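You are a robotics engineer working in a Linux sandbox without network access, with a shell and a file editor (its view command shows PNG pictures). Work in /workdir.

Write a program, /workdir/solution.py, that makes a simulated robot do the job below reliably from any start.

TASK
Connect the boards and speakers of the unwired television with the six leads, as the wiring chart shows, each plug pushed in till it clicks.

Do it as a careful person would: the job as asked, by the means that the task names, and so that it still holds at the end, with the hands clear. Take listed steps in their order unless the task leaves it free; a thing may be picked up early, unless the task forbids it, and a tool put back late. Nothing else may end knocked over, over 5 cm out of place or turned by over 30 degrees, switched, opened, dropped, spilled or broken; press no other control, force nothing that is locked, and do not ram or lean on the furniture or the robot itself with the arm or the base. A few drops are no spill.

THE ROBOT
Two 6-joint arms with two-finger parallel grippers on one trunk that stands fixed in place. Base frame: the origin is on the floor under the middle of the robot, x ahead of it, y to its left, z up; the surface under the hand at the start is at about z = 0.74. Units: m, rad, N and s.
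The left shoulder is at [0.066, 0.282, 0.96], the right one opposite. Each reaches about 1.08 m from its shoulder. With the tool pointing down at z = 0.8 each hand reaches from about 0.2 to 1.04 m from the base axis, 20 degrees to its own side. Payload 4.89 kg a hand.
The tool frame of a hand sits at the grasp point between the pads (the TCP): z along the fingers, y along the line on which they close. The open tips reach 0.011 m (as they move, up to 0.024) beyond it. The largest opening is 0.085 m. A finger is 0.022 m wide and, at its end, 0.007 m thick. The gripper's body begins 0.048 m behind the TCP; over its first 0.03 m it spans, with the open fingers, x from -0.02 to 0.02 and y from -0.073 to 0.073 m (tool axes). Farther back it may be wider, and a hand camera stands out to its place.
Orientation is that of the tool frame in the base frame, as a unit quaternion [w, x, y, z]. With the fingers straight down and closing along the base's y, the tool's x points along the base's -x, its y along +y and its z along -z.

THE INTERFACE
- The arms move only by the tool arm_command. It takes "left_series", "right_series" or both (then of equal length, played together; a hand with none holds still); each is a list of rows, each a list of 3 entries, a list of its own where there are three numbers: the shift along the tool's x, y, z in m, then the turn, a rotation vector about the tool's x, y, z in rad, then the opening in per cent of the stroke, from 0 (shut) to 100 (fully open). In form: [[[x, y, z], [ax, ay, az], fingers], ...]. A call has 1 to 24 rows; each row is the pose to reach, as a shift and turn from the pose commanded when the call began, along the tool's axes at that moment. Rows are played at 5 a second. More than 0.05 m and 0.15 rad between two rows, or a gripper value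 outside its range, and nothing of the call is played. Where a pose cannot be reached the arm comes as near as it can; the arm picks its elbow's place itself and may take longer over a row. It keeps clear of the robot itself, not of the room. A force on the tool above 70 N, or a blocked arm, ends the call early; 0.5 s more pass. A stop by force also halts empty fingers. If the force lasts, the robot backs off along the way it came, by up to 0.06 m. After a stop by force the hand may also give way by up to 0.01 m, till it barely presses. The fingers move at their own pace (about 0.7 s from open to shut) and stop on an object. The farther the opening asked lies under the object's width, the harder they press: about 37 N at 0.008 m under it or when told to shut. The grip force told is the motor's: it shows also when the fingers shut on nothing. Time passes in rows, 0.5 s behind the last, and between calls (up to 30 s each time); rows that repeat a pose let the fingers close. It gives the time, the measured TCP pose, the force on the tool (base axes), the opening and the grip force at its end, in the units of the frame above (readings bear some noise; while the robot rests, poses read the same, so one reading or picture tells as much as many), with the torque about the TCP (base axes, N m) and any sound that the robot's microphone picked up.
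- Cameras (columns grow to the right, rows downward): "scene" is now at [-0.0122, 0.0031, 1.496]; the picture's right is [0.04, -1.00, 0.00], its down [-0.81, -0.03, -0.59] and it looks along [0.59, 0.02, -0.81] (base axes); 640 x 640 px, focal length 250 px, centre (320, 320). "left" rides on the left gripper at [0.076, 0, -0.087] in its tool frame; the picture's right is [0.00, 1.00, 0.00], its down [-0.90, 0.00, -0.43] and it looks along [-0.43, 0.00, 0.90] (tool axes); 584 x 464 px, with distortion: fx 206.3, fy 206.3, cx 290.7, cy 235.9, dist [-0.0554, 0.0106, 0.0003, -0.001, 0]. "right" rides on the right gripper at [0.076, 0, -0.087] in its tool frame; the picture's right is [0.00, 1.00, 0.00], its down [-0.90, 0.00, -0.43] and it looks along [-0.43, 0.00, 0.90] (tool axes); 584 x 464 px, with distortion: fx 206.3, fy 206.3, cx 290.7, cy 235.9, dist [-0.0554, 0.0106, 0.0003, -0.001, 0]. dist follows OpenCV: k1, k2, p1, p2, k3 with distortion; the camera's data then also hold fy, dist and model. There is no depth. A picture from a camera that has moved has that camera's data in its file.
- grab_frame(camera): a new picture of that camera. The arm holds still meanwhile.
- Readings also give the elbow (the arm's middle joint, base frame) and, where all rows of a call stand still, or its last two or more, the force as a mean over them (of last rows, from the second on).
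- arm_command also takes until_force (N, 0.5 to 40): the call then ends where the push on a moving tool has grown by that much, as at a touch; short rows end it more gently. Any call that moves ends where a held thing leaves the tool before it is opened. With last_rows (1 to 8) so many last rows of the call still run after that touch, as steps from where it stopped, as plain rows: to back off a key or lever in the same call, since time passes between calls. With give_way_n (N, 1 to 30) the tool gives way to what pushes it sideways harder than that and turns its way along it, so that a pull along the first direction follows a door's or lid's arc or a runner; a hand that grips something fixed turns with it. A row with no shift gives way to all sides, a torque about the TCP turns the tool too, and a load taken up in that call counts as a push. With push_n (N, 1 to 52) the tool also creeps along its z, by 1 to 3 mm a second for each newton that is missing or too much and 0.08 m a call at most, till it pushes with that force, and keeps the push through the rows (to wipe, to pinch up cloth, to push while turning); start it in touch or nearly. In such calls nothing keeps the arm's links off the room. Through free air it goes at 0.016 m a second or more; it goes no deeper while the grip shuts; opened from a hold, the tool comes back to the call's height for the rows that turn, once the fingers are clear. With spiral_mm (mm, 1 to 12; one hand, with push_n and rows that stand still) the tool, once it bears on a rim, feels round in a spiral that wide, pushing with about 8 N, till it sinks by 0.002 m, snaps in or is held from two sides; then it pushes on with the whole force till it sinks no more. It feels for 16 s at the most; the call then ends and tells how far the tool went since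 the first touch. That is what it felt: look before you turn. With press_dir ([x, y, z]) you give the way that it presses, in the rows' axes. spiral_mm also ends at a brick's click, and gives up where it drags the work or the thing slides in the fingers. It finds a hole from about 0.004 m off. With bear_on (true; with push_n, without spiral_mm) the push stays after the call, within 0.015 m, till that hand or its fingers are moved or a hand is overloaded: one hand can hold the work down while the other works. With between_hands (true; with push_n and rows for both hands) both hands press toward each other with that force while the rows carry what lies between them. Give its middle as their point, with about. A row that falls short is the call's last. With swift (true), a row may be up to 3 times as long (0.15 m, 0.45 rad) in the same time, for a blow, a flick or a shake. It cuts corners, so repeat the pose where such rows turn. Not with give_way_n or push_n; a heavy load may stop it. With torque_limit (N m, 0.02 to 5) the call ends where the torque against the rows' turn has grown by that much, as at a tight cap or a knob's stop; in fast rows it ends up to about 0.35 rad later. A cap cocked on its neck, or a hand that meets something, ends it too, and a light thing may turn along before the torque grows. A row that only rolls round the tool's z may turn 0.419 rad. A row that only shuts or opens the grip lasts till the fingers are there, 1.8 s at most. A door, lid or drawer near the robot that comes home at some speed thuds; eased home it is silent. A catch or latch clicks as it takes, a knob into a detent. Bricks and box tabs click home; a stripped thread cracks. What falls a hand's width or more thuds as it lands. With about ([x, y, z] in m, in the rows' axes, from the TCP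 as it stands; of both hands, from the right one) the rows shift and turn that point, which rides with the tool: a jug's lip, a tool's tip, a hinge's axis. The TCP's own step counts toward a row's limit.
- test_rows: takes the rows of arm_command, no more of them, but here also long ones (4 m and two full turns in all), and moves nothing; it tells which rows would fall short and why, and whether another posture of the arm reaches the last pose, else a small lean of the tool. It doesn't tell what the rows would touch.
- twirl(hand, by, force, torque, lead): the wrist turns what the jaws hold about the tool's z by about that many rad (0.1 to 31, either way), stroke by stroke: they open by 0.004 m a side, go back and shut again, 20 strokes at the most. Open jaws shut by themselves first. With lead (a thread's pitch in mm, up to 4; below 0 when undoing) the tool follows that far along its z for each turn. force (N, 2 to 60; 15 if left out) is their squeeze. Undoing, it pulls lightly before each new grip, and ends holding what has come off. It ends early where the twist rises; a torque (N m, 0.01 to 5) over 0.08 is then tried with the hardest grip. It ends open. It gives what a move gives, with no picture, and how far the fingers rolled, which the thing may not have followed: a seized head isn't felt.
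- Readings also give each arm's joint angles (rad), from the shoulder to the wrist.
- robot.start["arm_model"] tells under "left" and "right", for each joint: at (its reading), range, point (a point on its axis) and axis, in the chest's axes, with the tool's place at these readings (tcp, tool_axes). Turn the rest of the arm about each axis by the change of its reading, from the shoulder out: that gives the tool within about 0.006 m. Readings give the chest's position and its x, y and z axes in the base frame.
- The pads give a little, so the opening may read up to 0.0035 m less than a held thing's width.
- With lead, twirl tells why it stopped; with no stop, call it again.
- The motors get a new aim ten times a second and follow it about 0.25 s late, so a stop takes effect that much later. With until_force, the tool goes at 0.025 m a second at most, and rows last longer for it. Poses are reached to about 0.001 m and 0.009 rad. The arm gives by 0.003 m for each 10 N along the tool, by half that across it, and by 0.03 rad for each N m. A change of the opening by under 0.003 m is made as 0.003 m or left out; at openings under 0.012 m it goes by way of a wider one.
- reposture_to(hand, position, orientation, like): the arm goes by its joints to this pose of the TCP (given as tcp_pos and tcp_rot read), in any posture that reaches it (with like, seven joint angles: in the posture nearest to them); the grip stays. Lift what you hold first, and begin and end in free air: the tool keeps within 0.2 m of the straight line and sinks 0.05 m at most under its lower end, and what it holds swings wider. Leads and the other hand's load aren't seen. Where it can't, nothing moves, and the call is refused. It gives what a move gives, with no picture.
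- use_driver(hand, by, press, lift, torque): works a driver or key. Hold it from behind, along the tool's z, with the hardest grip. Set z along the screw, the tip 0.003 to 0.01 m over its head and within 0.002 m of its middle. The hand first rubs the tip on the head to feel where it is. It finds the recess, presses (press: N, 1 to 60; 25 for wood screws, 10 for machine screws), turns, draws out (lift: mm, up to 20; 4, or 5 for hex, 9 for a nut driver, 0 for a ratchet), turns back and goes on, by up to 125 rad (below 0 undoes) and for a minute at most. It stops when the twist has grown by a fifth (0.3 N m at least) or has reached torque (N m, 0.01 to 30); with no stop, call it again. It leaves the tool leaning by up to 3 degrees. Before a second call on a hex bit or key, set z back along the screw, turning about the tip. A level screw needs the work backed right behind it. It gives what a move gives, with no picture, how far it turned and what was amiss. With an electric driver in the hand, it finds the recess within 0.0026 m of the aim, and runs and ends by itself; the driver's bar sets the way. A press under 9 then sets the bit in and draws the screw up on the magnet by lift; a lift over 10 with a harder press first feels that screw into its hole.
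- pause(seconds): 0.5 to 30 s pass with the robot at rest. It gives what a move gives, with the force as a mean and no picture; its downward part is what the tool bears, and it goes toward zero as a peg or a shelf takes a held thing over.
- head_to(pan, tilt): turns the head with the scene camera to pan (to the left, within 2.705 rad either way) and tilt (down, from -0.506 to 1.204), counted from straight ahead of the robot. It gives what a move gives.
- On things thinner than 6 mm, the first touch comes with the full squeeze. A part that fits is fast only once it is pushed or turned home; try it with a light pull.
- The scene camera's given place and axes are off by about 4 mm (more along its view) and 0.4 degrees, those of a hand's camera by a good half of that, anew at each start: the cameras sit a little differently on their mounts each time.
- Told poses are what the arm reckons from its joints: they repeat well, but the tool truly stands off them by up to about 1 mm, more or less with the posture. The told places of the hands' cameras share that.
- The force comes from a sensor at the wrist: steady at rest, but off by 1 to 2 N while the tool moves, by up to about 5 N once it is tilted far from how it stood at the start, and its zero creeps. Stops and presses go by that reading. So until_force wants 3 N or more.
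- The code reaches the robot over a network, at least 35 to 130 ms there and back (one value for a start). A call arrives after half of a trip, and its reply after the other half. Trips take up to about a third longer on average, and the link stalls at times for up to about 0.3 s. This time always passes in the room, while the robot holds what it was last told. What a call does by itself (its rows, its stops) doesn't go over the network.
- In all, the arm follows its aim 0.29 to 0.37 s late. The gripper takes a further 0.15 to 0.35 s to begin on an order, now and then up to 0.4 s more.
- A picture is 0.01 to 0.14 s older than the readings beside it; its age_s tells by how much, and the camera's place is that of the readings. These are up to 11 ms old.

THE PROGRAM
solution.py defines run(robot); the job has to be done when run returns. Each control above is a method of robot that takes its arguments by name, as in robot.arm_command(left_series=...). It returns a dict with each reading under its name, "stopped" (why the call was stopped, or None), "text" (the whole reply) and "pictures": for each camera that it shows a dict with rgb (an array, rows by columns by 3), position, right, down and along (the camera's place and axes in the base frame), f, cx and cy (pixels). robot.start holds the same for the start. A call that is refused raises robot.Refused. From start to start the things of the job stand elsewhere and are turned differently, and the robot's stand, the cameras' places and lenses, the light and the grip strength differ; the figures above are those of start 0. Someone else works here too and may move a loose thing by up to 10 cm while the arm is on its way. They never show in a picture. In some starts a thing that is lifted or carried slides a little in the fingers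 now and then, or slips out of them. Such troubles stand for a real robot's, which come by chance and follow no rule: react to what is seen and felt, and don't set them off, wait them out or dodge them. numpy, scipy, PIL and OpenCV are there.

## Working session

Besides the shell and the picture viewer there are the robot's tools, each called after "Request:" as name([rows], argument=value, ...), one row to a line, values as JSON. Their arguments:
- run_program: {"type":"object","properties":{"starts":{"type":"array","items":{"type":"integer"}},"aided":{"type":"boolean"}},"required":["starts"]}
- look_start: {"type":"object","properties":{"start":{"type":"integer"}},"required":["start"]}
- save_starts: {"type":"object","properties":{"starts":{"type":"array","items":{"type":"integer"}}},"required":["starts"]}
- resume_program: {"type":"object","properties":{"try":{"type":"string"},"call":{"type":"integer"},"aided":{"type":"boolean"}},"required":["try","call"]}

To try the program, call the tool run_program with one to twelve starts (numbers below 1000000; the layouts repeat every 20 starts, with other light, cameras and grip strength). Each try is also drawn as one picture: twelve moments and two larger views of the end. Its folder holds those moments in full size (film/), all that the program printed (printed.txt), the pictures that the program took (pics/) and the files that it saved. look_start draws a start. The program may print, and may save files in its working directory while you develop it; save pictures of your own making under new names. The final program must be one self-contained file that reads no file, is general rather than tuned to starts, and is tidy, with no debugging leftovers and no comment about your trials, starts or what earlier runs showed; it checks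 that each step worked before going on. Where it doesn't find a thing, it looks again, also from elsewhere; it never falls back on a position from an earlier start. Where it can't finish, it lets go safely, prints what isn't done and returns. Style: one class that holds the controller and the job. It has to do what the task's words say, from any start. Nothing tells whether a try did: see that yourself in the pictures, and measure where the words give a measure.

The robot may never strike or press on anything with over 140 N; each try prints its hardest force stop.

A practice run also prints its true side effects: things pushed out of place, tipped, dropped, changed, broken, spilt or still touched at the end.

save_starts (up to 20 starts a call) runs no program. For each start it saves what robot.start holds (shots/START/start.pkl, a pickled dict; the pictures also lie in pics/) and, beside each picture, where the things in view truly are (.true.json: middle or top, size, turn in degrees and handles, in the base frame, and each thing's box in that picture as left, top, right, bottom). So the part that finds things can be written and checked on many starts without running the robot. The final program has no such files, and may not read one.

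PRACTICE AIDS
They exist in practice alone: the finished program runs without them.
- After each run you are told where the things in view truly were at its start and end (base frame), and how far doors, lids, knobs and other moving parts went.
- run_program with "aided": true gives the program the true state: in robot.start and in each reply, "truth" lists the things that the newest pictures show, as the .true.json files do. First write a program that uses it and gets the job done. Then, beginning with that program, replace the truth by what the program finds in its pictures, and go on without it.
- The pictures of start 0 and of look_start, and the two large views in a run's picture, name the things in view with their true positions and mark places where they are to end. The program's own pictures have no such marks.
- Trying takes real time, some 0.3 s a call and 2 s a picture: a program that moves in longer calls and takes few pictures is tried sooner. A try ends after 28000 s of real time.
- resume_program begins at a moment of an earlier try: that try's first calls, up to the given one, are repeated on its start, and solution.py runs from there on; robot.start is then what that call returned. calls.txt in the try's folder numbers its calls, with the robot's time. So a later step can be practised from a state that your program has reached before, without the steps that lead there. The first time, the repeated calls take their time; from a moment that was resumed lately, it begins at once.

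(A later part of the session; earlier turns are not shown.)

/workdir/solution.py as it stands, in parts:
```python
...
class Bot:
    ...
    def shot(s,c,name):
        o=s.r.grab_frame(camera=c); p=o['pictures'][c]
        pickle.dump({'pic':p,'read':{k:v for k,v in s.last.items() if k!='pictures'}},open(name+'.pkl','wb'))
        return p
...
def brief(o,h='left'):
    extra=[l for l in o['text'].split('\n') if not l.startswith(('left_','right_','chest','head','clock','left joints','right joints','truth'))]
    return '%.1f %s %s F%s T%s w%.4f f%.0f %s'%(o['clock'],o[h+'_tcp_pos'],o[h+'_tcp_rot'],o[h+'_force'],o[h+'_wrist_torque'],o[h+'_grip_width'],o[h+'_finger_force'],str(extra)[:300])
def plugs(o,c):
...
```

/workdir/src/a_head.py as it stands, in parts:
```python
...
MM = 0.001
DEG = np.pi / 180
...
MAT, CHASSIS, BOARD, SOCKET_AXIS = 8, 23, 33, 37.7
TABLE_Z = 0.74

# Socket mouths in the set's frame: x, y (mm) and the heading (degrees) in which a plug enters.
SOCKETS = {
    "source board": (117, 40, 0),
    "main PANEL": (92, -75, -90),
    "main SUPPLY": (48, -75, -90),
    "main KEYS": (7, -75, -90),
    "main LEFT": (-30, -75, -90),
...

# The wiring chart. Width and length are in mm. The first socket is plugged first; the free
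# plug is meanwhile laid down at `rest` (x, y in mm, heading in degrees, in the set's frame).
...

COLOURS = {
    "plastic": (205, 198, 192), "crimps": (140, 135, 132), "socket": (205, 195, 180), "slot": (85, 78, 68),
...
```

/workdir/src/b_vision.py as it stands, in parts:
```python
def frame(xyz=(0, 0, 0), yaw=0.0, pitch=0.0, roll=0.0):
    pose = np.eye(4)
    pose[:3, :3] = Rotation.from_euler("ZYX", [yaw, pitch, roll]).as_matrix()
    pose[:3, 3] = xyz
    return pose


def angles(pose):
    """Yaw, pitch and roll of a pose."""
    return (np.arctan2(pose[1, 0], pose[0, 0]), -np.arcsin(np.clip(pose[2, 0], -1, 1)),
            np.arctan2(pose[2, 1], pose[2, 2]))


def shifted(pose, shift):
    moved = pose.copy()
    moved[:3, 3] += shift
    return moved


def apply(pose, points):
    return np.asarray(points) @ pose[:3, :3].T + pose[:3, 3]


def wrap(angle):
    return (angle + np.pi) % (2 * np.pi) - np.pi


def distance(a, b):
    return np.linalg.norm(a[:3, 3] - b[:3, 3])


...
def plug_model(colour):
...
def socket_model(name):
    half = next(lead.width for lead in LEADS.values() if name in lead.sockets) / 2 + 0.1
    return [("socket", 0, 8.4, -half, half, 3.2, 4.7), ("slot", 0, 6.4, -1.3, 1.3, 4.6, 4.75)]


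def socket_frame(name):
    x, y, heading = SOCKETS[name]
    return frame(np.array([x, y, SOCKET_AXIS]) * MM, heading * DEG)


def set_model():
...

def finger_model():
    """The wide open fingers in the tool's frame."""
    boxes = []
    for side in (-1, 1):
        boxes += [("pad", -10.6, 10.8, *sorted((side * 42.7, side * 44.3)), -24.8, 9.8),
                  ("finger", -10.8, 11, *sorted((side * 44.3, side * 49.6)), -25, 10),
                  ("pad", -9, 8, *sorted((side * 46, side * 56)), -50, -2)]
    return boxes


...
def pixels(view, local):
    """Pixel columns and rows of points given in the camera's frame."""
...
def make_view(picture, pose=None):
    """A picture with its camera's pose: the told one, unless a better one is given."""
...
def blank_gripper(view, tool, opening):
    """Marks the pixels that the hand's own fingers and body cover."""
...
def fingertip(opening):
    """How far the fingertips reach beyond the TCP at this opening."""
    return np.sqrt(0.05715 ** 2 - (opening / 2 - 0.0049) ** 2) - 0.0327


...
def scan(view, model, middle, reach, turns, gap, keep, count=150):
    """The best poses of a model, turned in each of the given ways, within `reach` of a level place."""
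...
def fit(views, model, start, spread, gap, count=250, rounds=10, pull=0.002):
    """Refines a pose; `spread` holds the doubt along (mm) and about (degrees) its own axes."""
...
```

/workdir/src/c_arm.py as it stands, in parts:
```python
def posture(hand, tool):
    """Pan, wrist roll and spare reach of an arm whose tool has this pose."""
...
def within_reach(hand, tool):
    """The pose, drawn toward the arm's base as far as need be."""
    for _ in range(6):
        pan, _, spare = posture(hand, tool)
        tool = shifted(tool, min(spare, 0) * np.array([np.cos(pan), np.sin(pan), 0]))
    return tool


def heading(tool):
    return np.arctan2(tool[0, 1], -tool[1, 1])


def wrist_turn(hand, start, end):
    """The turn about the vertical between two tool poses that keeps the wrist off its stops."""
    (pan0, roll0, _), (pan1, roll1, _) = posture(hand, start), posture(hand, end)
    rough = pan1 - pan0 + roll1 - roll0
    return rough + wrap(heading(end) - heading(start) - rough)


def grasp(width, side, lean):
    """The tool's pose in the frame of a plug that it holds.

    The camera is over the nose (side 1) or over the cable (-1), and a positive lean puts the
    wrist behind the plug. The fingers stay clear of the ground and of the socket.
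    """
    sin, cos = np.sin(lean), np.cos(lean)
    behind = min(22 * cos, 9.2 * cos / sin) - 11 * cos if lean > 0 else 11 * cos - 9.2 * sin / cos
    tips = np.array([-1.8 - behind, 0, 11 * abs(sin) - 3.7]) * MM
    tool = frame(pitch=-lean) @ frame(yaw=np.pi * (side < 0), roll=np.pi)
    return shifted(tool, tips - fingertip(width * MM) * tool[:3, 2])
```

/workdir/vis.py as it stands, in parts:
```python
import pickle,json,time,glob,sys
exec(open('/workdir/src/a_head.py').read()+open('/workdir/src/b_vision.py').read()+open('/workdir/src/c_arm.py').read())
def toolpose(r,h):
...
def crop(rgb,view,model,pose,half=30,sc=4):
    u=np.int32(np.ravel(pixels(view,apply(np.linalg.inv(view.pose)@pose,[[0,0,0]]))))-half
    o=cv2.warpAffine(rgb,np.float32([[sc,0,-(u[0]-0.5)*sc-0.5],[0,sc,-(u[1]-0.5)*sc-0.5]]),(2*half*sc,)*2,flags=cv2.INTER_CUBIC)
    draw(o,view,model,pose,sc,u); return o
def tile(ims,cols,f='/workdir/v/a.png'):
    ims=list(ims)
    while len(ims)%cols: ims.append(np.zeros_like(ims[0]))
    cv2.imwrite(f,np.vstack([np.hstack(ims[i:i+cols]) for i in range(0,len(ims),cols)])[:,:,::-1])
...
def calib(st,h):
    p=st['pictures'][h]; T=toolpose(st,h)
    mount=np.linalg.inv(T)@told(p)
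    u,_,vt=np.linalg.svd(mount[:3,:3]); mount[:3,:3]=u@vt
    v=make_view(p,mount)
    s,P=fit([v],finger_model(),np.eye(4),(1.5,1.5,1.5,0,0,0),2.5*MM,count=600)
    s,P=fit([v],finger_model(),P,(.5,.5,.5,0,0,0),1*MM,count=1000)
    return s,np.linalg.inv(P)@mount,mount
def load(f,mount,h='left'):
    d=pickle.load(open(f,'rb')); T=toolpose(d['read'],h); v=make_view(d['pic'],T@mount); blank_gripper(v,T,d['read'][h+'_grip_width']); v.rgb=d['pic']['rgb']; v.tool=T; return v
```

View /workdir/v/a.png

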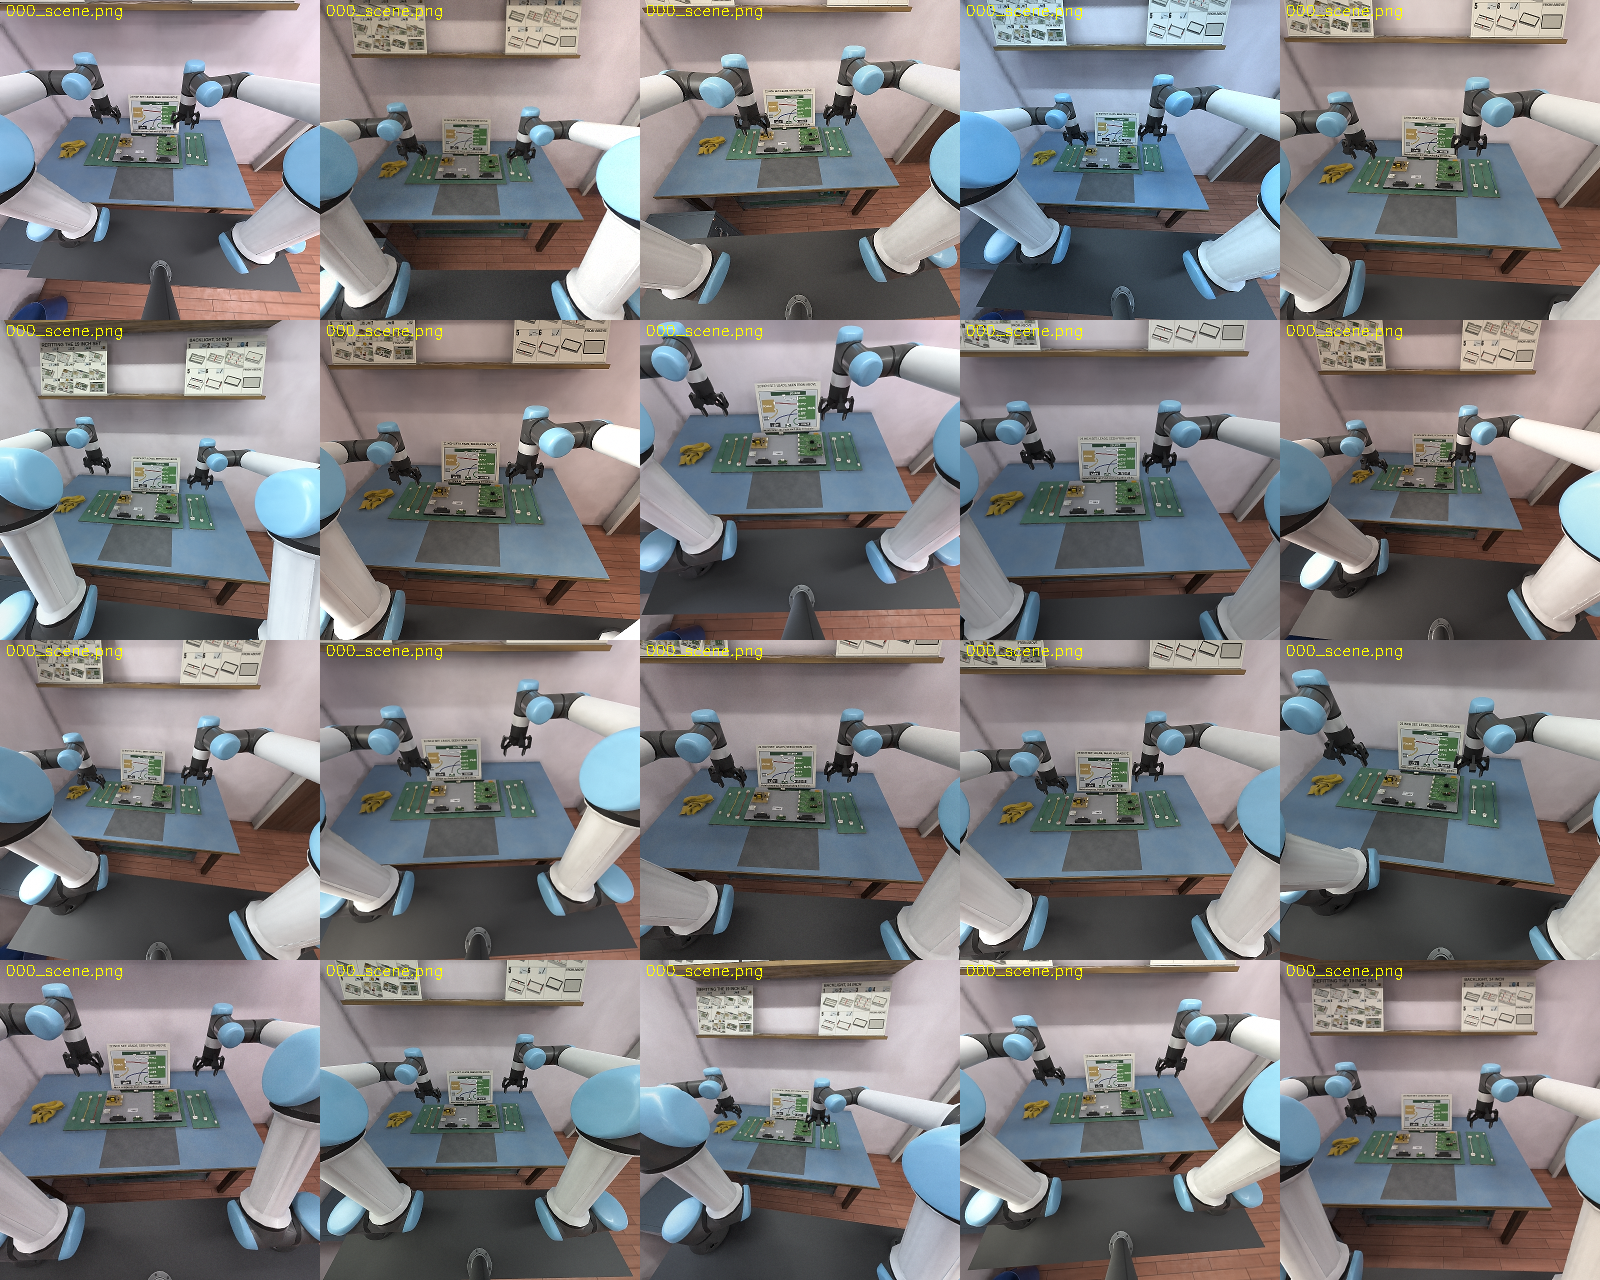

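```bash
cd /workdir && cat > t4.py <<'EOF'
from vis import *
TV={0:(.645,.13),1:(.845,.08),2:(.845,.03),3:(.745,.13),4:(.745,.13),6:(.745,.13),5:(.745,.18),7:(.695,.08),8:(.695,.08),13:(.695,.08),9:(.795,.18),10:(.795,.23),17:(.795,.23),11:(.645,.08),12:(.695,.13),14:(.645,.23),15:(.745,.08),16:(.745,.08),18:(.745,.03),19:(.845,.13)}
for s in range(20):
    st=pickle.load(open(f'shots/{s}/start.pkl','rb')); row='%2d'%s
    v=make_view(st['pictures']['scene']); t0=time.time()
    r=scan(v,set_model(),np.array([0.72,0.1,TABLE_Z]),0.35,[frame(yaw=a*DEG) for a in range(-24,25,4)],16*MM,3,count=400)
    f=[fit([v],set_model(),b,(8,8,0,0,0,3),8*MM,count=600) for a,b in r]
    print(row,' TV',[(round(a,2),np.round((b[:2,3]-TV[s])/MM).tolist(),round(angles(b)[0]/DEG)) for a,b in r[:2]+f[:2]],'%.1fs'%(time.time()-t0))
EOF
python3 t4.py
cat > t9.py <<'EOF'
from vis import *
st=pickle.load(open('shots/0/start.pkl','rb'))
s,M,M0=calib(st,'left')
v=load('runs/003_start0/top.pkl',M)
S=frame((0.65,0.125,TABLE_Z),2*DEG)
s,S=fit([v],set_model(),S,(6,6,0,0,0,2),8*MM,count=600); print(s,S[:3,3],angles(S)[0]/DEG)
s,S=fit([v],set_model(),S,(2,2,0,0,0,.5),3*MM,count=900); print(s,S[:3,3],angles(S)[0]/DEG)
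V=[load(f,M) for f in sorted(glob.glob('runs/005_start0/[ms]*.pkl')+glob.glob('runs/003_start0/c?.pkl'))]
ims=[]
for n in SOCKETS:
    P=S@socket_frame(n); row='%20s'%n; vs=[]
    for v in V:
        loc=apply(np.linalg.inv(v.pose),P[None,:3,3]); u=np.ravel(pixels(v,loc))
        if 40<u[0]<540 and 30<u[1]<255 and np.linalg.norm(loc)<0.2: vs.append((np.linalg.norm(loc),v))
    vs=[v for _,v in sorted(vs,key=lambda t:t[0])[:4]]
    for v in vs:
        s,Q=fit([v],socket_model(n),P,(1.5,1.5,0,0,0,0),1.6*MM)
        row+=' %.2f %s'%(s,np.round((np.linalg.inv(P)@Q)[:2,3]/MM,1))
        ims.append(crop(v.rgb,v,socket_model(n),Q,26,3))
    ims+=[ims[0]*0]*(4-len(vs))
    if vs:
        s,Q=fit(vs,socket_model(n),P,(1.5,1.5,1,0,0,0),1.6*MM); row+=' all %.2f %s'%(s,np.round((np.linalg.inv(P)@Q)[:3,3]/MM,1))
        row+=' off '+' '.join('%.2f'%fit(vs,socket_model(n),P@frame(np.array(o)*MM),(1.5,1.5,1,0,0,0),1.6*MM)[0] for o in [(0,12,0),(12,0,0),(-12,0,0)])
    print(row)
tile(ims,8)
EOF
python3 t9.py
```

```text
 0  TV [(0.11, [-8.0, 2.0], 0), (-0.06, [261.0, 309.0], 12), (0.12, [-1.0, 3.0], 0), (-0.11, [257.0, 295.0], 11)] 9.6s
 1  TV [(0.05, [16.0, -6.0], 0), (-0.09, [-311.0, -326.0], -12), (0.05, [12.0, -3.0], 0), (-0.14, [-319.0, -327.0], -8)] 5.5s
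 2  TV [(0.05, [16.0, 6.0], 0), (-0.08, [-272.0, 115.0], 0), (0.1, [10.0, 5.0], 0), (-0.11, [-269.0, 123.0], 0)] 6.4s
 3  TV [(0.06, [13.0, 2.0], 0), (-0.05, [-300.0, -292.0], 0), (0.13, [12.0, 1.0], 1), (-0.1, [-301.0, -299.0], 0)] 6.7s
 4  TV [(0.07, [-6.0, 8.0], 0), (-0.06, [-287.0, -24.0], 0), (0.15, [-4.0, 9.0], 0), (-0.09, [-280.0, -17.0], -1)] 6.6s
 5  TV [(0.1, [-12.0, 3.0], 0), (-0.03, [-319.0, -426.0], 0), (0.1, [-8.0, 2.0], 0), (-0.05, [-310.0, -425.0], 2)] 6.5s
 6  TV [(0.06, [1.0, -4.0], 0), (-0.06, [-319.0, -369.0], 0), (0.13, [2.0, -1.0], 0), (-0.09, [-306.0, -372.0], 0)] 6.5s
 7  TV [(0.12, [-7.0, -12.0], 0), (-0.05, [255.0, 359.0], 20), (0.07, [-3.0, -10.0], 0), (-0.1, [246.0, 367.0], 15)] 6.8s
 8  TV [(0.09, [-20.0, 1.0], 0), (-0.04, [-295.0, -25.0], -4), (0.12, [-13.0, 4.0], 0), (-0.07, [-285.0, -23.0], 0)] 6.8s
 9  TV [(0.1, [-5.0, 10.0], 0), (-0.03, [-312.0, -426.0], 0), (0.06, [-5.0, 5.0], 1), (-0.06, [-300.0, -417.0], 0)] 6.8s
10  TV [(0.06, [2.0, 11.0], 0), (-0.02, [-312.0, -437.0], 0), (0.07, [4.0, 3.0], 0), (-0.07, [-305.0, -443.0], -2)] 6.6s
11  TV [(0.07, [-2.0, 14.0], 0), (-0.06, [-2.0, -25.0], 0), (0.09, [3.0, 11.0], 0), (-0.17, [3.0, -39.0], 0)] 6.3s
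12  TV [(0.11, [-1.0, -4.0], 0), (-0.09, [-308.0, -286.0], 0), (0.13, [4.0, -3.0], 0), (-0.11, [-292.0, -290.0], -2)] 6.0s
13  TV [(0.02, [-1.0, -6.0], 0), (-0.06, [-314.0, -281.0], 0), (0.13, [5.0, 2.0], 0), (-0.08, [-294.0, -275.0], -2)] 6.9s
14  TV [(0.04, [-8.0, 4.0], 0), (-0.06, [-271.0, -168.0], 16), (0.18, [0.0, -3.0], 0), (-0.1, [-258.0, -170.0], 15)] 6.9s
15  TV [(0.02, [7.0, 1.0], 0), (-0.09, [-313.0, 295.0], 8), (0.15, [6.0, 4.0], 0), (-0.12, [-306.0, 285.0], 7)] 7.0s
16  TV [(0.05, [7.0, 7.0], 0), (-0.06, [-313.0, -249.0], 0), (0.12, [5.0, 9.0], 0), (-0.09, [-298.0, -241.0], -1)] 7.0s
17  TV [(0.15, [2.0, 11.0], 0), (-0.06, [-312.0, -476.0], 4), (0.06, [0.0, 6.0], 0), (-0.1, [-305.0, -470.0], 6)] 6.2s
18  TV [(0.02, [7.0, -7.0], 0), (-0.04, [276.0, 409.0], 20), (0.1, [12.0, -2.0], 0), (-0.08, [261.0, 405.0], 17)] 7.0s
19  TV [(0.03, [16.0, -4.0], 0), (-0.06, [-317.0, -331.0], -12), (0.09, [9.0, -4.0], 0), (-0.11, [-315.0, -331.0], -6)] 6.9s
0.09788629412651062 [0.64342591 0.12991666 0.74      ] 0.022800616160175532
0.07065951824188232 [0.64386701 0.12932911 0.74      ] -0.23832796402155487
        source board 0.56 [0.8 1.7] 0.51 [0.3 0.1] 0.51 [-0.3  0.8] all 0.49 [ 1.7  1.2 -3.3] off 0.16 0.02 -0.02
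          main PANEL 0.56 [-0.1  2.5] 0.51 [-0.6  2.2] 0.56 [-1.4  2.2] 0.53 [0.  2.1] all 0.48 [-0.5  2.2  0.2] off 0.10 -0.02 -0.03
         main SUPPLY 0.49 [-0.1  2.9] 0.51 [-0.6  2.5] 0.56 [-1.3  2.6] 0.51 [-0.5  1.5] all 0.39 [-0.8  2.5  0.3] off 0.14 -0.03 -0.05
           main KEYS 0.45 [-0.1  2.7] 0.55 [-0.1  3.5] 0.50 [0.3 2.1] 0.49 [-0.6  2.8] all 0.48 [ 0.6  2.9 -0.6] off 0.16 -0.04 -0.08
           main LEFT 0.45 [-0.3  3.2] 0.46 [0.2 2.4] 0.46 [-0.4  3.3] 0.51 [-0.9  1.9] all 0.38 [ 0.1  2.7 -0.5] off 0.12 -0.03 -0.08
          main RIGHT 0.45 [0.  2.9] 0.52 [-0.8  2.2] 0.48 [-0.   1.8] 0.45 [0.5 2.2] all 0.39 [ 0.1  2.4 -0.7] off 0.12 -0.05 -0.03
       right speaker 0.51 [0.2 2.2] 0.47 [0.5 1.8] 0.50 [-0.7  2.9] 0.41 [0.5 2.6] all 0.45 [-0.1  1.9 -1.8] off 0.06 -0.02 0.02
           key board 0.58 [-1.3 -0.6] 0.51 [-1.2  0. ] 0.51 [-2.   0.3] 0.54 [-2.1 -1. ] all 0.50 [-1.5 -0.2 -2.6] off 0.15 0.01 -0.01
        left speaker 0.55 [-1.2  0.2] 0.54 [-0.5 -0.5] 0.47 [-0.4 -0.1] 0.50 [-1.5 -1.4] all 0.46 [-0.9  0.  -2.6] off -0.01 0.09 -0.01
           LED board 0.48 [ 0.9 -1.4] 0.51 [ 0.5 -0.7] 0.39 [-0.5 -0.8] 0.39 [ 0.2 -0.1] all 0.35 [ 0.4 -0.7 -0.3] off 0.06 0.02 -0.02
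   power, LED outlet 0.44 [ 1.1 -0.9] 0.46 [ 0.4 -1.5] 0.43 [ 0.5 -0.3] 0.46 [ 1.6 -1.8] all 0.41 [ 0.7 -1.1 -2.5] off 0.08 -0.01 -0.00
power, supply outlet 0.47 [ 0.4 -0.9] 0.49 [ 1.6 -1.2] 0.46 [ 1.  -0.4] 0.47 [ 0.5 -1.3] all 0.42 [ 1.  -1.2 -1.2] off 0.08 0.00 -0.02
```

View /workdir/v/a.png

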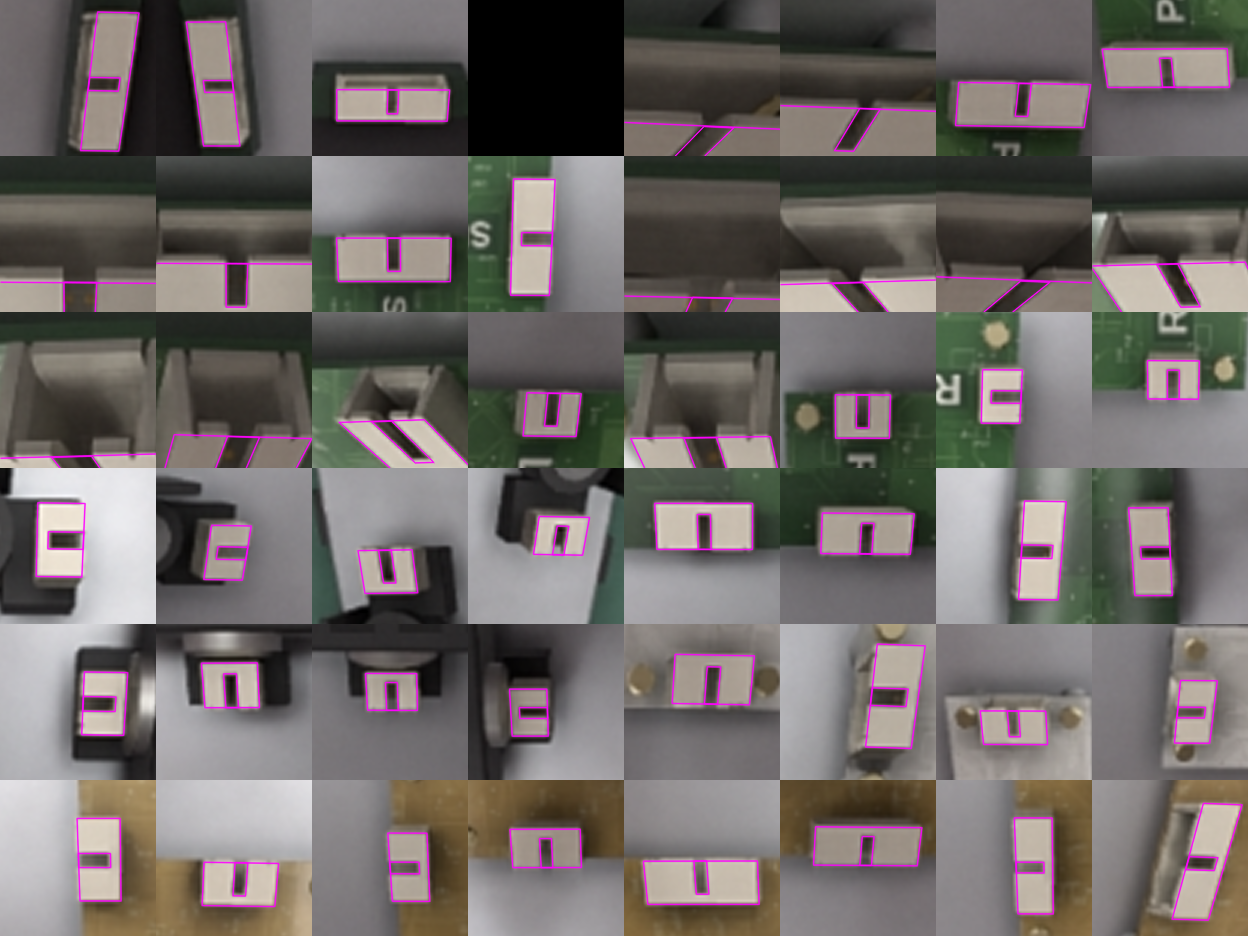

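```bash
cd /workdir && python3 - <<'EOF'
s=open('src/a_head.py').read()
a=s.index('# The wiring chart.'); b=s.index('COLOURS =')
s=s[:a]+'''# The wiring chart, in the order of work; sizes and places in mm in the set's frame. A lead is
# first looked for beside the set at y = `beside`. While its first socket is plugged, the free
# plug lies at `rest`. It then swings round to the second socket, to the left if `swing` is 1.
LEADS = {
    "white": SimpleNamespace(width=27, length=170, beside=-330, rest=(30, 100), swing=-1,
                             sockets=("main PANEL", "source board")),
    "blue": SimpleNamespace(width=11, length=254, beside=-440, rest=(-50, 160), swing=1,
                            sockets=("main LEFT", "left speaker")),
    "yellow": SimpleNamespace(width=15, length=190, beside=350, rest=(-60, -15), swing=1,
                              sockets=("LED board", "power, LED outlet")),
    "green": SimpleNamespace(width=11, length=150, beside=410, rest=(-82, 88), swing=1,
                             sockets=("main RIGHT", "right speaker")),
    "grey": SimpleNamespace(width=19, length=195, beside=-390, rest=(50, 95), swing=1,
                            sockets=("main KEYS", "key board")),
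    "red": SimpleNamespace(width=23, length=216, beside=290, rest=(68, -112), swing=-1,
                           sockets=("power, supply outlet", "main SUPPLY")),
}

'''+s[b:]
s=s.replace('TABLE_Z = 0.74\n','''TABLE_Z = 0.74
TRAVEL_Z = TABLE_Z + 0.115
HANDS = ("left", "right")
STROKE = 0.085
''')
open('src/a_head.py','w').write(s)
s=open('src/c_arm.py').read()
s=s.replace('0.802 -','0.81 -').replace('-1.8 - behind','-2.4 - behind')
s+='''

def path(hand, start, end, step=0.04):
    """Tool poses along a straight line, at most `step` apart."""
    turn = wrist_turn(hand, start, end)
    tilt = Rotation.from_matrix((start.T @ frame(yaw=-turn) @ end)[:3, :3] - np.outer(start[3, :3], end[3, :3])).as_rotvec()
    count = int(max(distance(start, end) / step, (abs(turn) + np.linalg.norm(tilt)) / min(0.13, 6 * step + 0.02))) + 1
    poses = []
    for share in np.arange(1, count + 1) / count:
        pose = frame(start[:3, 3] + share * (end - start)[:3, 3], share * turn)
        pose[:3, :3] = pose[:3, :3] @ start[:3, :3] @ Rotation.from_rotvec(share * tilt).as_matrix()
        poses.append(within_reach(hand, pose))
    return poses


def at_height(pose, height):
    return shifted(pose, (0, 0, height - pose[2, 3]))


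def offset(pose, x=0.0, y=0.0, z=0.0):
    """The pose shifted along its own axes by so many mm."""
    return pose @ frame(np.array([x, y, z]) * MM)
'''
s=s.replace("Rotation.from_matrix((start.T @ frame(yaw=-turn) @ end)[:3, :3] - np.outer(start[3, :3], end[3, :3])).as_rotvec()","Rotation.from_matrix(start[:3, :3].T @ (frame(yaw=-turn) @ end)[:3, :3]).as_rotvec()")
open('src/c_arm.py','w').write(s)
s=open('src/b_vision.py').read()
s=s.replace('''def finger_model():''','''def ground(x, y):
    """Height (mm) of the surface at a place (mm) in the set's frame."""
    tops = [box[6] for box in set_model() if box[1] <= x <= box[2] and box[3] <= y <= box[4]]
    return max(tops, default=MAT if abs(x) < 175 else 0)


def finger_model():''')
s+='''

def fit_plug(views, colour, start):
    """Score and pose of a plug in several views; it counts as level unless a tilt fits clearly better."""
    model = plug_model(colour)
    pose = fit(views, model, frame(start[:3, 3], angles(start)[0]), (1.2, 1.2, 2.5, 0, 0, 6), 2.2 * MM)[1]
    level = fit(views, model, pose, (0.5, 0.5, 0.8, 0, 0, 2), 1.8 * MM)
    pose = fit(views, model, level[1], (1, 1, 2, 14, 14, 4), 2.2 * MM)[1]
    tilted = fit(views, model, pose, (0.5, 0.5, 1, 6, 6, 2), 1.8 * MM)
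    return tilted if tilted[0] > level[0] + 0.025 else level
'''
open('src/b_vision.py','w').write(s)
EOF
cat > src/d_job.py <<'EOF'


class Wiring:
    """Controller and job. One hand works at a time; a step that fails raises RuntimeError."""

    def __init__(self, robot):
        self.robot = robot
        self.state = robot.start
        self.hand = HANDS[0]
        self.aim = {hand: self.tool(hand) for hand in HANDS}
        self.opening = dict.fromkeys(HANDS, STROKE)
        self.mount = {}
        self.set = None
        self.held = None
        self.home = set()
        self.likely = {colour: [] for colour in LEADS}

    # Moving

    def tool(self, hand=None):
        """The measured pose of a tool."""
        hand = hand or self.hand
        w, *xyz = self.state[hand + "_tcp_rot"]
        pose = frame(self.state[hand + "_tcp_pos"])
        pose[:3, :3] = Rotation.from_quat([*xyz, w]).as_matrix()
        return pose

    def play(self, poses, **options):
        """Plays tool poses as rows and tells why they were stopped, if they were."""
        hand = self.hand
        for first in range(0, len(poses), 22):
            part = poses[first:first + 22]
            rows = [[step[:3, 3].tolist(), Rotation.from_matrix(step[:3, :3]).as_rotvec().tolist(),
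                     100 * self.opening[hand] / STROKE] for step in np.linalg.inv(self.aim[hand]) @ part]
            self.state = self.robot.arm_command(**{hand + "_series": rows}, **options)
            self.aim[hand] = self.tool() if self.state["stopped"] else part[-1]
            if self.state["stopped"]:
                return self.state["stopped"]
        return None

    def move(self, *goals, step=0.04):
        """Goes through free air by way of these tool poses and comes to rest at the last."""
        poses = [self.aim[self.hand]]
        for goal in goals:
            poses += path(self.hand, poses[-1], goal, step)
        stopped = self.play(poses[1:] + poses[-1:])
        if stopped:
            raise RuntimeError(stopped)
        tool = self.tool()
        self.aim[self.hand] = tool if distance(tool, poses[-1]) > 0.004 else shifted(
            poses[-1], (tool - poses[-1])[:3, 3] / 2)

    def travel(self, goal):
        here = self.aim[self.hand]
        level = max(here[2, 3], goal[2, 3], TRAVEL_Z)
        self.move(at_height(here, level), at_height(goal, level), goal)

    def feel(self, goal, force=3, step=0.4 * MM):
        """Creeps toward a pose and tells whether something was met on the way."""
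        return bool(self.play(path(self.hand, self.aim[self.hand], goal, step), until_force=force))

    def grip(self, opening):
        self.opening[self.hand] = opening
        self.play([self.aim[self.hand]])

    def carrying(self, plug):
        """The tool pose that brings the held plug to this pose."""
        return plug @ np.linalg.inv(self.held)

    def park(self):
        self.travel(at_height(self.aim[self.hand], max(TABLE_Z + 0.25, self.aim[self.hand][2, 3])))
        self.opening[self.hand] = STROKE
        self.travel(frame((0.45, 0.62 if self.hand == "left" else -0.62, TABLE_Z + 0.28), np.pi, roll=np.pi))

    def use(self, hand):
        if hand != self.hand:
            self.park()
            self.hand = hand

    # Seeing

    def look(self):
        self.state = self.robot.grab_frame(camera=self.hand)
        view = make_view(self.state["pictures"][self.hand], self.tool() @ self.mount[self.hand])
        blank_gripper(view, self.tool(), self.state[self.hand + "_grip_width"])
        return view

    def look_over(self, point, height=0.18):
        """A view from above a point, or from as near to that as the arm reaches."""
        here, choices = self.aim[self.hand], []
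        for yaw in heading(here) + np.arange(0, 360, 20) * DEG:
            above = frame(point + (0, 0, height), yaw, roll=np.pi) @ frame(-self.mount[self.hand][:3, 3])
            tool = within_reach(self.hand, above)
            if abs(posture(self.hand, tool)[1]) < 2.75:
                choices.append((abs(wrist_turn(self.hand, here, tool)) + 25 * distance(tool, above), tool))
        self.travel(min(choices, key=lambda choice: choice[0])[1])
        return self.look()

    def calibrate(self):
        """Parks the hand and finds its camera's place from two pictures of the open fingers."""
        picture = self.robot.start["pictures"][self.hand]
        told = np.linalg.inv(self.aim[self.hand]) @ make_view(picture).pose
        told[:3, :3] = Rotation.from_matrix(told[:3, :3]).as_matrix()
        self.park()
        views = [make_view(shot, told) for shot in (picture, self.robot.grab_frame(camera=self.hand)["pictures"][self.hand])]
        pose = fit(views, finger_model(), np.eye(4), (1.8, 1.8, 1.8, 0, 0, 0), 2.5 * MM, count=600)[1]
        score, pose = fit(views, finger_model(), pose, (0.5, 0.5, 0.5, 0, 0, 0), 1 * MM, count=1000)
        note("mount", score, pose[:3, 3] / MM)
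        self.mount[self.hand] = np.linalg.inv(pose) @ told

    def find_set(self):
        """Finds the television roughly with the head and then exactly with the hand's camera."""
        model, turns = set_model(), [frame(yaw=yaw * DEG) for yaw in range(-24, 25, 4)]
        for pan, tilt in ((0.12, 0.8), (0.4, 0.7), (-0.2, 0.9)):
            self.park()
            self.robot.head_to(pan=pan, tilt=tilt)
            view = make_view(self.robot.grab_frame(camera="scene")["pictures"]["scene"])
            for rough, pose in scan(view, model, np.array([0.72, 0.1, TABLE_Z]), 0.35, turns, 16 * MM, 2, count=400):
                views = [self.look_over(apply(pose, (-0.01, y, 0)), 0.3) for y in (-0.07, 0.07)]
                pose = fit(views, model, pose, (10, 10, 0, 0, 0, 3), 10 * MM, count=600)[1]
                score, pose = fit(views, model, pose, (2, 2, 0, 0, 0, 0.7), 4 * MM, count=900)
                sockets = [max(fit([view], socket_model(name), pose @ socket_frame(name), (1.5, 1.5, 0, 0, 0, 0),
                                   2.5 * MM, count=100, rounds=5)[0] for view in views) for name in SOCKETS]
                note("set", rough, score, pose, np.array(sockets))
                if np.sum(np.array(sockets) > 0.2) >= 6:
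                    self.set = pose
                    return
        raise RuntimeError("the television was not found")

    def spot(self, x, y):
        """Where the middle of a plug would lie at this place (mm) in the set's frame."""
        return apply(self.set, np.array([x, y, ground(x, y) + 4.5]) * MM)

    def place(self, point):
        return apply(np.linalg.inv(self.set), point)[:2] / MM

    def socket(self, name):
        return self.set @ socket_frame(name)

    def plug_near(self, colour, x, y):
        """Looks for a loose plug of this colour around a place; gives its pose and the views of it."""
        middle = self.spot(x, y)
        if posture(self.hand, frame(middle + (0, 0, 0.03), roll=np.pi))[2] < -0.06:
            self.use(max(HANDS, key=lambda hand: posture(hand, frame(middle, roll=np.pi))[2]))
        first, model = self.look_over(middle), plug_model(colour)
        turns = [frame(yaw=yaw * DEG) for yaw in range(0, 360, 12)]
        found = [fit([first], model, pose, (1, 1, 0, 0, 0, 6), 2.2 * MM)
                 for dx in (-35, 35) for dy in (-35, 35)
                 for _, pose in scan(first, model, at_height(frame(self.spot(x + dx, y + dy)), middle[2])[:3, 3],
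                                     0.038, turns, 2.5 * MM, 3)]
        found = sorted((entry for entry in found if all(
            distance(entry[1], self.socket(name)) > 0.012 for name in self.home)), key=lambda entry: -entry[0])
        note("candidates", colour, [first], found[:4])
        for score, pose in found[:2]:
            if score < 0.14:
                break
            aside = self.tool()[:3, 1] * 0.04
            aside *= 1 if aside @ (pose - first.pose)[:3, 3] > 0 else -1
            views = [first, self.look_over(pose[:3, 3] + aside, 0.17)]
            ray = (first.pose - pose)[:3, 3]
            rise = self.spot(*self.place(pose[:3, 3]))[2] - pose[2, 3]
            pose = max((fit(views, model, shifted(pose, ray * (rise + up * MM) / ray[2]), (1, 1, 2, 0, 0, 4), 2.5 * MM,
                            count=120, rounds=5) for up in (-14, -7, 0, 7, 14, 21)), key=lambda entry: entry[0])[1]
            score, pose = fit_plug(views, colour, pose)
            note("plug", colour, views, [(score, pose)])
            if score > 0.2:
                return pose, views
        return None

    def find_plug(self, colour):
        """Searches for a loose plug, first where it is likely to be and then all round."""
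        lead = LEADS[colour]
        anchors = [SOCKETS[name] for name in lead.sockets if name in self.home]
        places = self.likely[colour] + ([] if anchors else [(-lead.length / 2 - 15, lead.beside)])
        around = [(x, y) for x in range(-360, 121, 120) for y in range(-600, 601, 120)
                  if all(np.hypot(x - ax, y - ay) < lead.length + 80 for ax, ay, _ in anchors)]
        for x, y in places + sorted(around, key=lambda place: np.hypot(*np.subtract(place, places[0]))):
            found = self.plug_near(colour, x, y)
            if found:
                self.likely[colour] = [tuple(self.place(found[0][:3, 3]))]
                return found
        raise RuntimeError(f"no loose {colour} plug was found")

    # Handling

    def choose_grasp(self, colour, plug, goal, turn=None):
        """The handiest hand and grasp that reach both poses of the plug, with this turn between them."""
        choices = []
        for hand in HANDS:
            for side in (1, -1):
                for lean in side * np.arange(-15, 46, 5):
                    hold = grasp(LEADS[colour].width, side, lean * DEG)
                    tools = [plug @ hold, goal @ hold]
                    postures = [posture(hand, shifted(tool, (0, 0, 0.02))) for tool in tools]
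                    if all(abs(roll) < 2.96 and spare > 0.002 for _, roll, spare in postures) and (
                            turn is None or abs(wrist_turn(hand, *tools) - turn) < np.pi):
                        stretch = max(0, 0.02 - min(spare for *_, spare in postures))
                        choices.append((abs(lean) + 4 * (side < 0) + 6 * (hand != self.hand) + 600 * stretch,
                                        hand, hold, side, lean))
        note("grasp", min(choices, key=lambda choice: choice[0])[1::2] + min(choices, key=lambda choice: choice[0])[4:] if choices else None)
        return min(choices, key=lambda choice: choice[0])[1:3] if choices else None

    def take(self, colour, plug, views, hand, hold):
        """Grips a loose plug by its sides."""
        width, model = LEADS[colour].width * MM, plug_model(colour)
        self.use(hand)
        self.opening[hand] = wide = width + 0.009
        self.travel(shifted(plug @ hold, (0, 0, 0.024)))
        view = self.look()
        score = fit([view], model, plug, (1.5, 1.5, 0, 0, 0, 3), 2.2 * MM)[0]
        note("before grip", colour, [view], [(score, plug)])
        if score < 0.15:
            raise RuntimeError(f"the {colour} plug is no longer there")
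        score, plug = fit_plug(views + [view], colour, plug)
        note("plug", colour, views + [view], [(score, plug)])
        tool, growth = plug @ hold, fingertip(width) - fingertip(wide)
        self.move(offset(tool, z=-18), step=0.02)
        self.feel(offset(tool, z=-3), force=4, step=2 * MM)
        if self.feel(shifted(tool, (0, 0, -growth - 2 * MM))):
            rise = self.tool()[2, 3] + growth * abs(tool[2, 2]) + 0.5 * MM - tool[2, 3]
            note("touch", rise / MM)
            if rise > 3.5 * MM:
                raise RuntimeError(f"something is in the fingers' way at the {colour} plug")
            tool = shifted(tool, (0, 0, rise))
        self.move(tool, step=0.003)
        self.grip(0)
        self.held = np.linalg.inv(hold)
        self.check_grip(colour)
        self.move(shifted(tool, (0, 0, 0.03)), step=0.008)
        self.check_grip(colour)

    def check_grip(self, colour):
        width = self.state[self.hand + "_grip_width"] / MM
        note("width", width)
        if abs(width - LEADS[colour].width) > 1.3:
            raise RuntimeError(f"the fingers do not hold the {colour} plug")

    def lay_lead(self, colour, rest, end):
        """Lifts the whole lead, sets the hanging plug down at `rest` and draws the held one to `end`."""
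        length = (LEADS[colour].length + 20) * MM
        plug = self.tool() @ self.held
        plug = frame(plug[:3, 3], angles(plug)[0])
        high = TABLE_Z + 0.075 + length
        self.move(self.carrying(at_height(offset(plug, x=-150 * length), TABLE_Z + 0.7 * length)),
                  self.carrying(at_height(offset(plug, x=-400 * length), high)), step=0.02)
        way = (end[:3, 3] - rest)[:2]
        foot = frame(rest, np.arctan2(way[1], way[0]))
        self.move(self.carrying(at_height(offset(foot, x=HANG), high)), step=0.025)
        self.check_grip(colour)
        self.robot.pause(seconds=1.5)
        note("film")
        reach = np.linalg.norm(way)
        arc = [foot @ frame((HANG * MM + (reach - HANG * MM) * ahead, 0, length * up))
               for ahead, up in ((0, 0.85), (0.2, 0.72), (0.5, 0.53), (0.8, 0.33))]
        self.move(*map(self.carrying, arc + [end]), step=0.012)
        note("film")

    def swing_plug(self, end):
        """Brings the free plug of a half plugged lead to `end`, over the other leads."""
        self.move(shifted(self.carrying(end), (0, 0, 0.015)), step=0.012)
        note("film")

    def sight_socket(self, colour, name):
        """Measures the socket and the held plug in two pictures from either side."""
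        socket, views, model = self.socket(name), [], plug_model(colour)
        for side in (-1, 1):
            self.move(self.carrying(offset(socket, -14, side * (LEADS[colour].width + 11), 30)), step=0.015)
            views.append(self.look())
        self.check_grip(colour)
        own = [SimpleNamespace(**{**vars(view), "pose": self.mount[self.hand]}) for view in views]
        held = fit(own, model, self.held, (2, 0.5, 0.3, 0, 3, 0), 2.2 * MM)[1]
        score, held = fit(own, model, held, (0.5, 0.3, 0.2, 0, 2, 0), 1.5 * MM)
        note("held", colour, own, [(score, held)], np.linalg.inv(self.held) @ held)
        self.held = held
        socket = fit(views, socket_model(name), socket, (2.5, 2.5, 0, 0, 0, 0), 2.5 * MM)[1]
        score, socket = fit(views, socket_model(name), socket, (0.6, 0.6, 0, 0, 0, 0), 1.5 * MM)
        note("socket", name, views, [(score, socket)], np.linalg.inv(self.socket(name)) @ socket)
        if score < 0.22:
            self.set = None
            raise RuntimeError(f"the {name} socket is not where it was")
        return socket

    def plug_in(self, colour, name):
        """Lines the held plug up, taking its height from a touch on the socket's roof, and pushes it home."""
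        socket = self.sight_socket(colour, name)
        self.move(self.carrying(offset(socket, -2.8, 0, 20)), self.carrying(offset(socket, -2.8, 0, 10.5)), step=0.008)
        if not self.feel(self.carrying(offset(socket, -2.8, 0, 3.5))):
            raise RuntimeError(f"the {colour} plug missed the roof of the {name} socket")
        note("roof", np.linalg.inv(socket) @ self.tool() @ self.held)
        socket = at_height(socket, (self.tool() @ self.held)[2, 3] - NOSE_ON_ROOF)
        self.move(*(self.carrying(offset(socket, x, 0, z)) for x, z in ((-3, 9.5), (-12, 9.5), (-12, 0), (-9, 0))), step=0.003)
        note("front", np.linalg.inv(socket) @ self.tool() @ self.held)
        for beyond in np.arange(-3, 10, 1.5):
            self.play(path(self.hand, self.aim[self.hand], self.carrying(offset(socket, beyond)), MM))
            depth = (np.linalg.inv(socket) @ self.tool() @ self.held)[0, 3] / MM
            push = -np.dot(self.state[self.hand + "_force"], socket[:3, 0])
            note("push", beyond, (np.linalg.inv(socket) @ self.tool() @ self.held)[:3, 3] / MM, -np.array(self.state[self.hand + "_force"]) @ socket[:3, :3], "snap" in self.state["text"])
            if "snap" in self.state["text"] or push > (14 if depth < -5.5 else 32):
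                break
        clicked = "snap" in self.state["text"]
        self.play([self.carrying(offset(socket, depth))] * 2)
        note("seated", np.linalg.inv(socket) @ self.tool() @ self.held)
        if clicked or self.feel(self.carrying(offset(socket, -12)), force=8, step=MM):
            self.home.add(name)
            self.release(colour)

    def release(self, colour):
        self.grip((LEADS[colour].width + 7) * MM)
        self.held = None
        self.move(offset(self.aim[self.hand], z=-15), at_height(offset(self.aim[self.hand], z=-15), TRAVEL_Z), step=0.012)

    def put_down(self, colour):
        """Lowers the held plug till it rests on something and lets go."""
        point = (self.tool() @ self.held)[:3, 3]
        self.likely[colour] = [tuple(self.place(point))] + self.likely[colour]
        self.feel(shifted(self.aim[self.hand], (0, 0, self.spot(*self.place(point))[2] - point[2])), step=2 * MM)
        self.release(colour)

    # The job

    def next_plug(self, colour):
        """Fetches a loose plug of this lead and plugs it in, or at least brings it within reach."""
        lead = LEADS[colour]
        free = [name for name in lead.sockets if name not in self.home]
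        plug, views = self.find_plug(colour)
        socket = self.socket(free[0])
        end = offset(socket, -14, 0, 30)
        turn = None
        if len(free) == 1:
            turn = wrap(angles(socket)[0] - angles(plug)[0] - lead.swing * np.pi / 2) + lead.swing * np.pi / 2
        choice = self.choose_grasp(colour, plug, socket, turn)
        if choice is None:
            raise RuntimeError(f"the {colour} plug is out of reach")
        self.take(colour, plug, views, *choice)
        if len(free) == 2:
            self.likely[colour] = [lead.rest]
            self.lay_lead(colour, self.spot(*lead.rest), end)
        else:
            self.swing_plug(end)
        for _ in range(3):
            self.plug_in(colour, free[0])
            if free[0] in self.home:
                return
        raise RuntimeError(f"the {colour} plug would not go into the {free[0]} socket")

    def connect(self, colour):
        for _ in range(TRIES):
            if self.home.issuperset(LEADS[colour].sockets):
                return
            try:
                if self.set is None:
                    self.find_set()
                self.next_plug(colour)
            except (RuntimeError, self.robot.Refused) as trouble:
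                print("Trouble:", trouble)
                if self.held is not None:
                    self.put_down(colour)

    def run(self):
        for self.hand in reversed(HANDS):
            self.calibrate()
        for colour in LEADS:
            self.connect(colour)
        self.park()
        print("Not plugged:", sorted(set(SOCKETS) - self.home))


HANG = 65
NOSE_ON_ROOF = 7.6 * MM
TRIES = 3


def run(robot):
    Wiring(robot).run()
EOF
cat > src/z_dev.py <<'EOF'


import pickle, time
_LOG = SimpleNamespace(job=None, n=0, crops=[], t0=time.time(), pics=0)
def _fmt(v):
    if isinstance(v, np.ndarray) and v.shape == (4, 4):
        return "<%s|%s>" % (" ".join("%.1f" % x for x in v[:3, 3] / MM), " ".join("%.1f" % (a / DEG) for a in angles(v)))
    if isinstance(v, np.ndarray): return "[" + " ".join("%.2f" % x for x in v.ravel()) + "]"
    if isinstance(v, (float, np.floating)): return "%.2f" % v
    if isinstance(v, (list, tuple)): return "(" + " ".join(_fmt(x) for x in v) + ")"
    return str(v)
def _crop(view, model, pose, label, half=32, sc=3):
    u = np.int32(np.ravel(pixels(view, apply(np.linalg.inv(view.pose) @ pose, [[-0.003, 0, 0]])))) - half
    o = cv2.warpAffine(view.rgb, np.float32([[sc, 0, -(u[0] - 0.5) * sc - 0.5], [0, sc, -(u[1] - 0.5) * sc - 0.5]]), (2 * half * sc,) * 2, flags=cv2.INTER_CUBIC)
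    for b in model:
        s = np.reshape(b[1:], (3, 2)) * MM
        C = np.array([[s[0, i], s[1, j], s[2, 1]] for i, j in ((0, 0), (0, 1), (1, 1), (1, 0))])
        for p in (np.column_stack(pixels(view, apply(np.linalg.inv(view.pose) @ pose, C))) - u + 0.5) * sc:
            cv2.circle(o, tuple(np.int32(np.clip(p, -999, 999) * 16)), 24, (255, 0, 255), -1, cv2.LINE_AA, 4)
    cv2.putText(o, label, (2, 11), 0, 0.38, (255, 255, 0), 1)
    return o
def note(tag, *args):
    job = _LOG.job
    if tag == "film":
        return
    args = list(args); _LOG.n += 1
    if len(args) > 2 and isinstance(args[1], list) and args[1] and isinstance(args[1][0], SimpleNamespace):
        name, views, found = args[:3]
        model = plug_model(name) if name in LEADS else socket_model(name)
        pickle.dump((tag, name, [dict(vars(v), log=None) for v in views], found, job.set, job.hand, job.mount[job.hand]), open("n%03d.pkl" % _LOG.n, "wb"))
        for s, p in found[:1 if tag != "candidates" else 2]:
            for v in views[-2 if tag == "socket" else -1:]:
                _LOG.crops.append(_crop(v, model, p, "%d %s %s %.2f" % (_LOG.n, tag[:6], name[-6:], s)))
        ims = _LOG.crops[(len(_LOG.crops) - 1) // 48 * 48:]
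        ims = ims + [ims[0] * 0] * (-len(ims) % 8)
        cv2.imwrite("crops%d.png" % ((len(_LOG.crops) - 1) // 48), np.vstack([np.hstack(ims[i:i + 8]) for i in range(0, len(ims), 8)])[:, :, ::-1])
        rel = np.linalg.inv(job.set) if job.set is not None and tag != "held" else np.eye(4)
        args = [name, "p%d" % _LOG.pics, [(s, rel @ p) if len(args) == 3 else s for s, p in found]] + args[3:]
    print(_LOG.n, "c%d t%.0f" % (_LOG.calls[0], job.state["clock"]), job.hand[0].upper(), tag, *map(_fmt, args))
_mv = make_view
def make_view(picture, pose=None):
    v = _mv(picture, pose); v.rgb = picture["rgb"]; return v
_lk = Wiring.look
def _look(self):
    v = _lk(self); v.tool = self.tool(); v.opening = self.state[self.hand + "_grip_width"]; return v
Wiring.look = _look
class _Spy:
    def __init__(s, r): s.r = r; s.start = r.start; s.Refused = r.Refused; _LOG.calls = [0]
    def __getattr__(s, k):
        def f(**kw):
            o = getattr(s.r, k)(**kw); _LOG.calls[0] += 1; _LOG.pics += k == "grab_frame"
            extra = [l for l in o["text"].split("\n") if l.startswith("heard") and "snap" not in l or "short" in l]
            if o["stopped"] and "as much as was asked" not in o["stopped"] or extra: print("   !", o["stopped"], extra)
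            return o
        return f
def run(robot):
    job = _LOG.job = Wiring(_Spy(robot))
    if globals().get("ONLY"):
        for c in list(LEADS):
            if c not in ONLY: LEADS[c].skip = True
        _cn = job.connect
        job.connect = lambda c: _cn(c) if c in ONLY else None
    job.run()
    print("real %.0f s, %d calls, %d pictures" % (time.time() - _LOG.t0, _LOG.calls[0], _LOG.pics))
EOF
cat > mk.sh <<'EOF'
#!/bin/bash
cd /workdir; cat src/a_head.py src/b_vision.py src/c_arm.py src/d_job.py src/z_dev.py > solution.py; [ -n "$1" ] && echo "$1" >> solution.py; python3 -c "import solution"
EOF
chmod +x mk.sh; ./mk.sh "ONLY=['white','blue']"; cat runs/006_start0/calls.txt | head -5
```

```text
1 3.4 s arm_command
2 6.0 s arm_command
3 7.3 s arm_command
4 10.7 s arm_command
5 11.8 s pause
```

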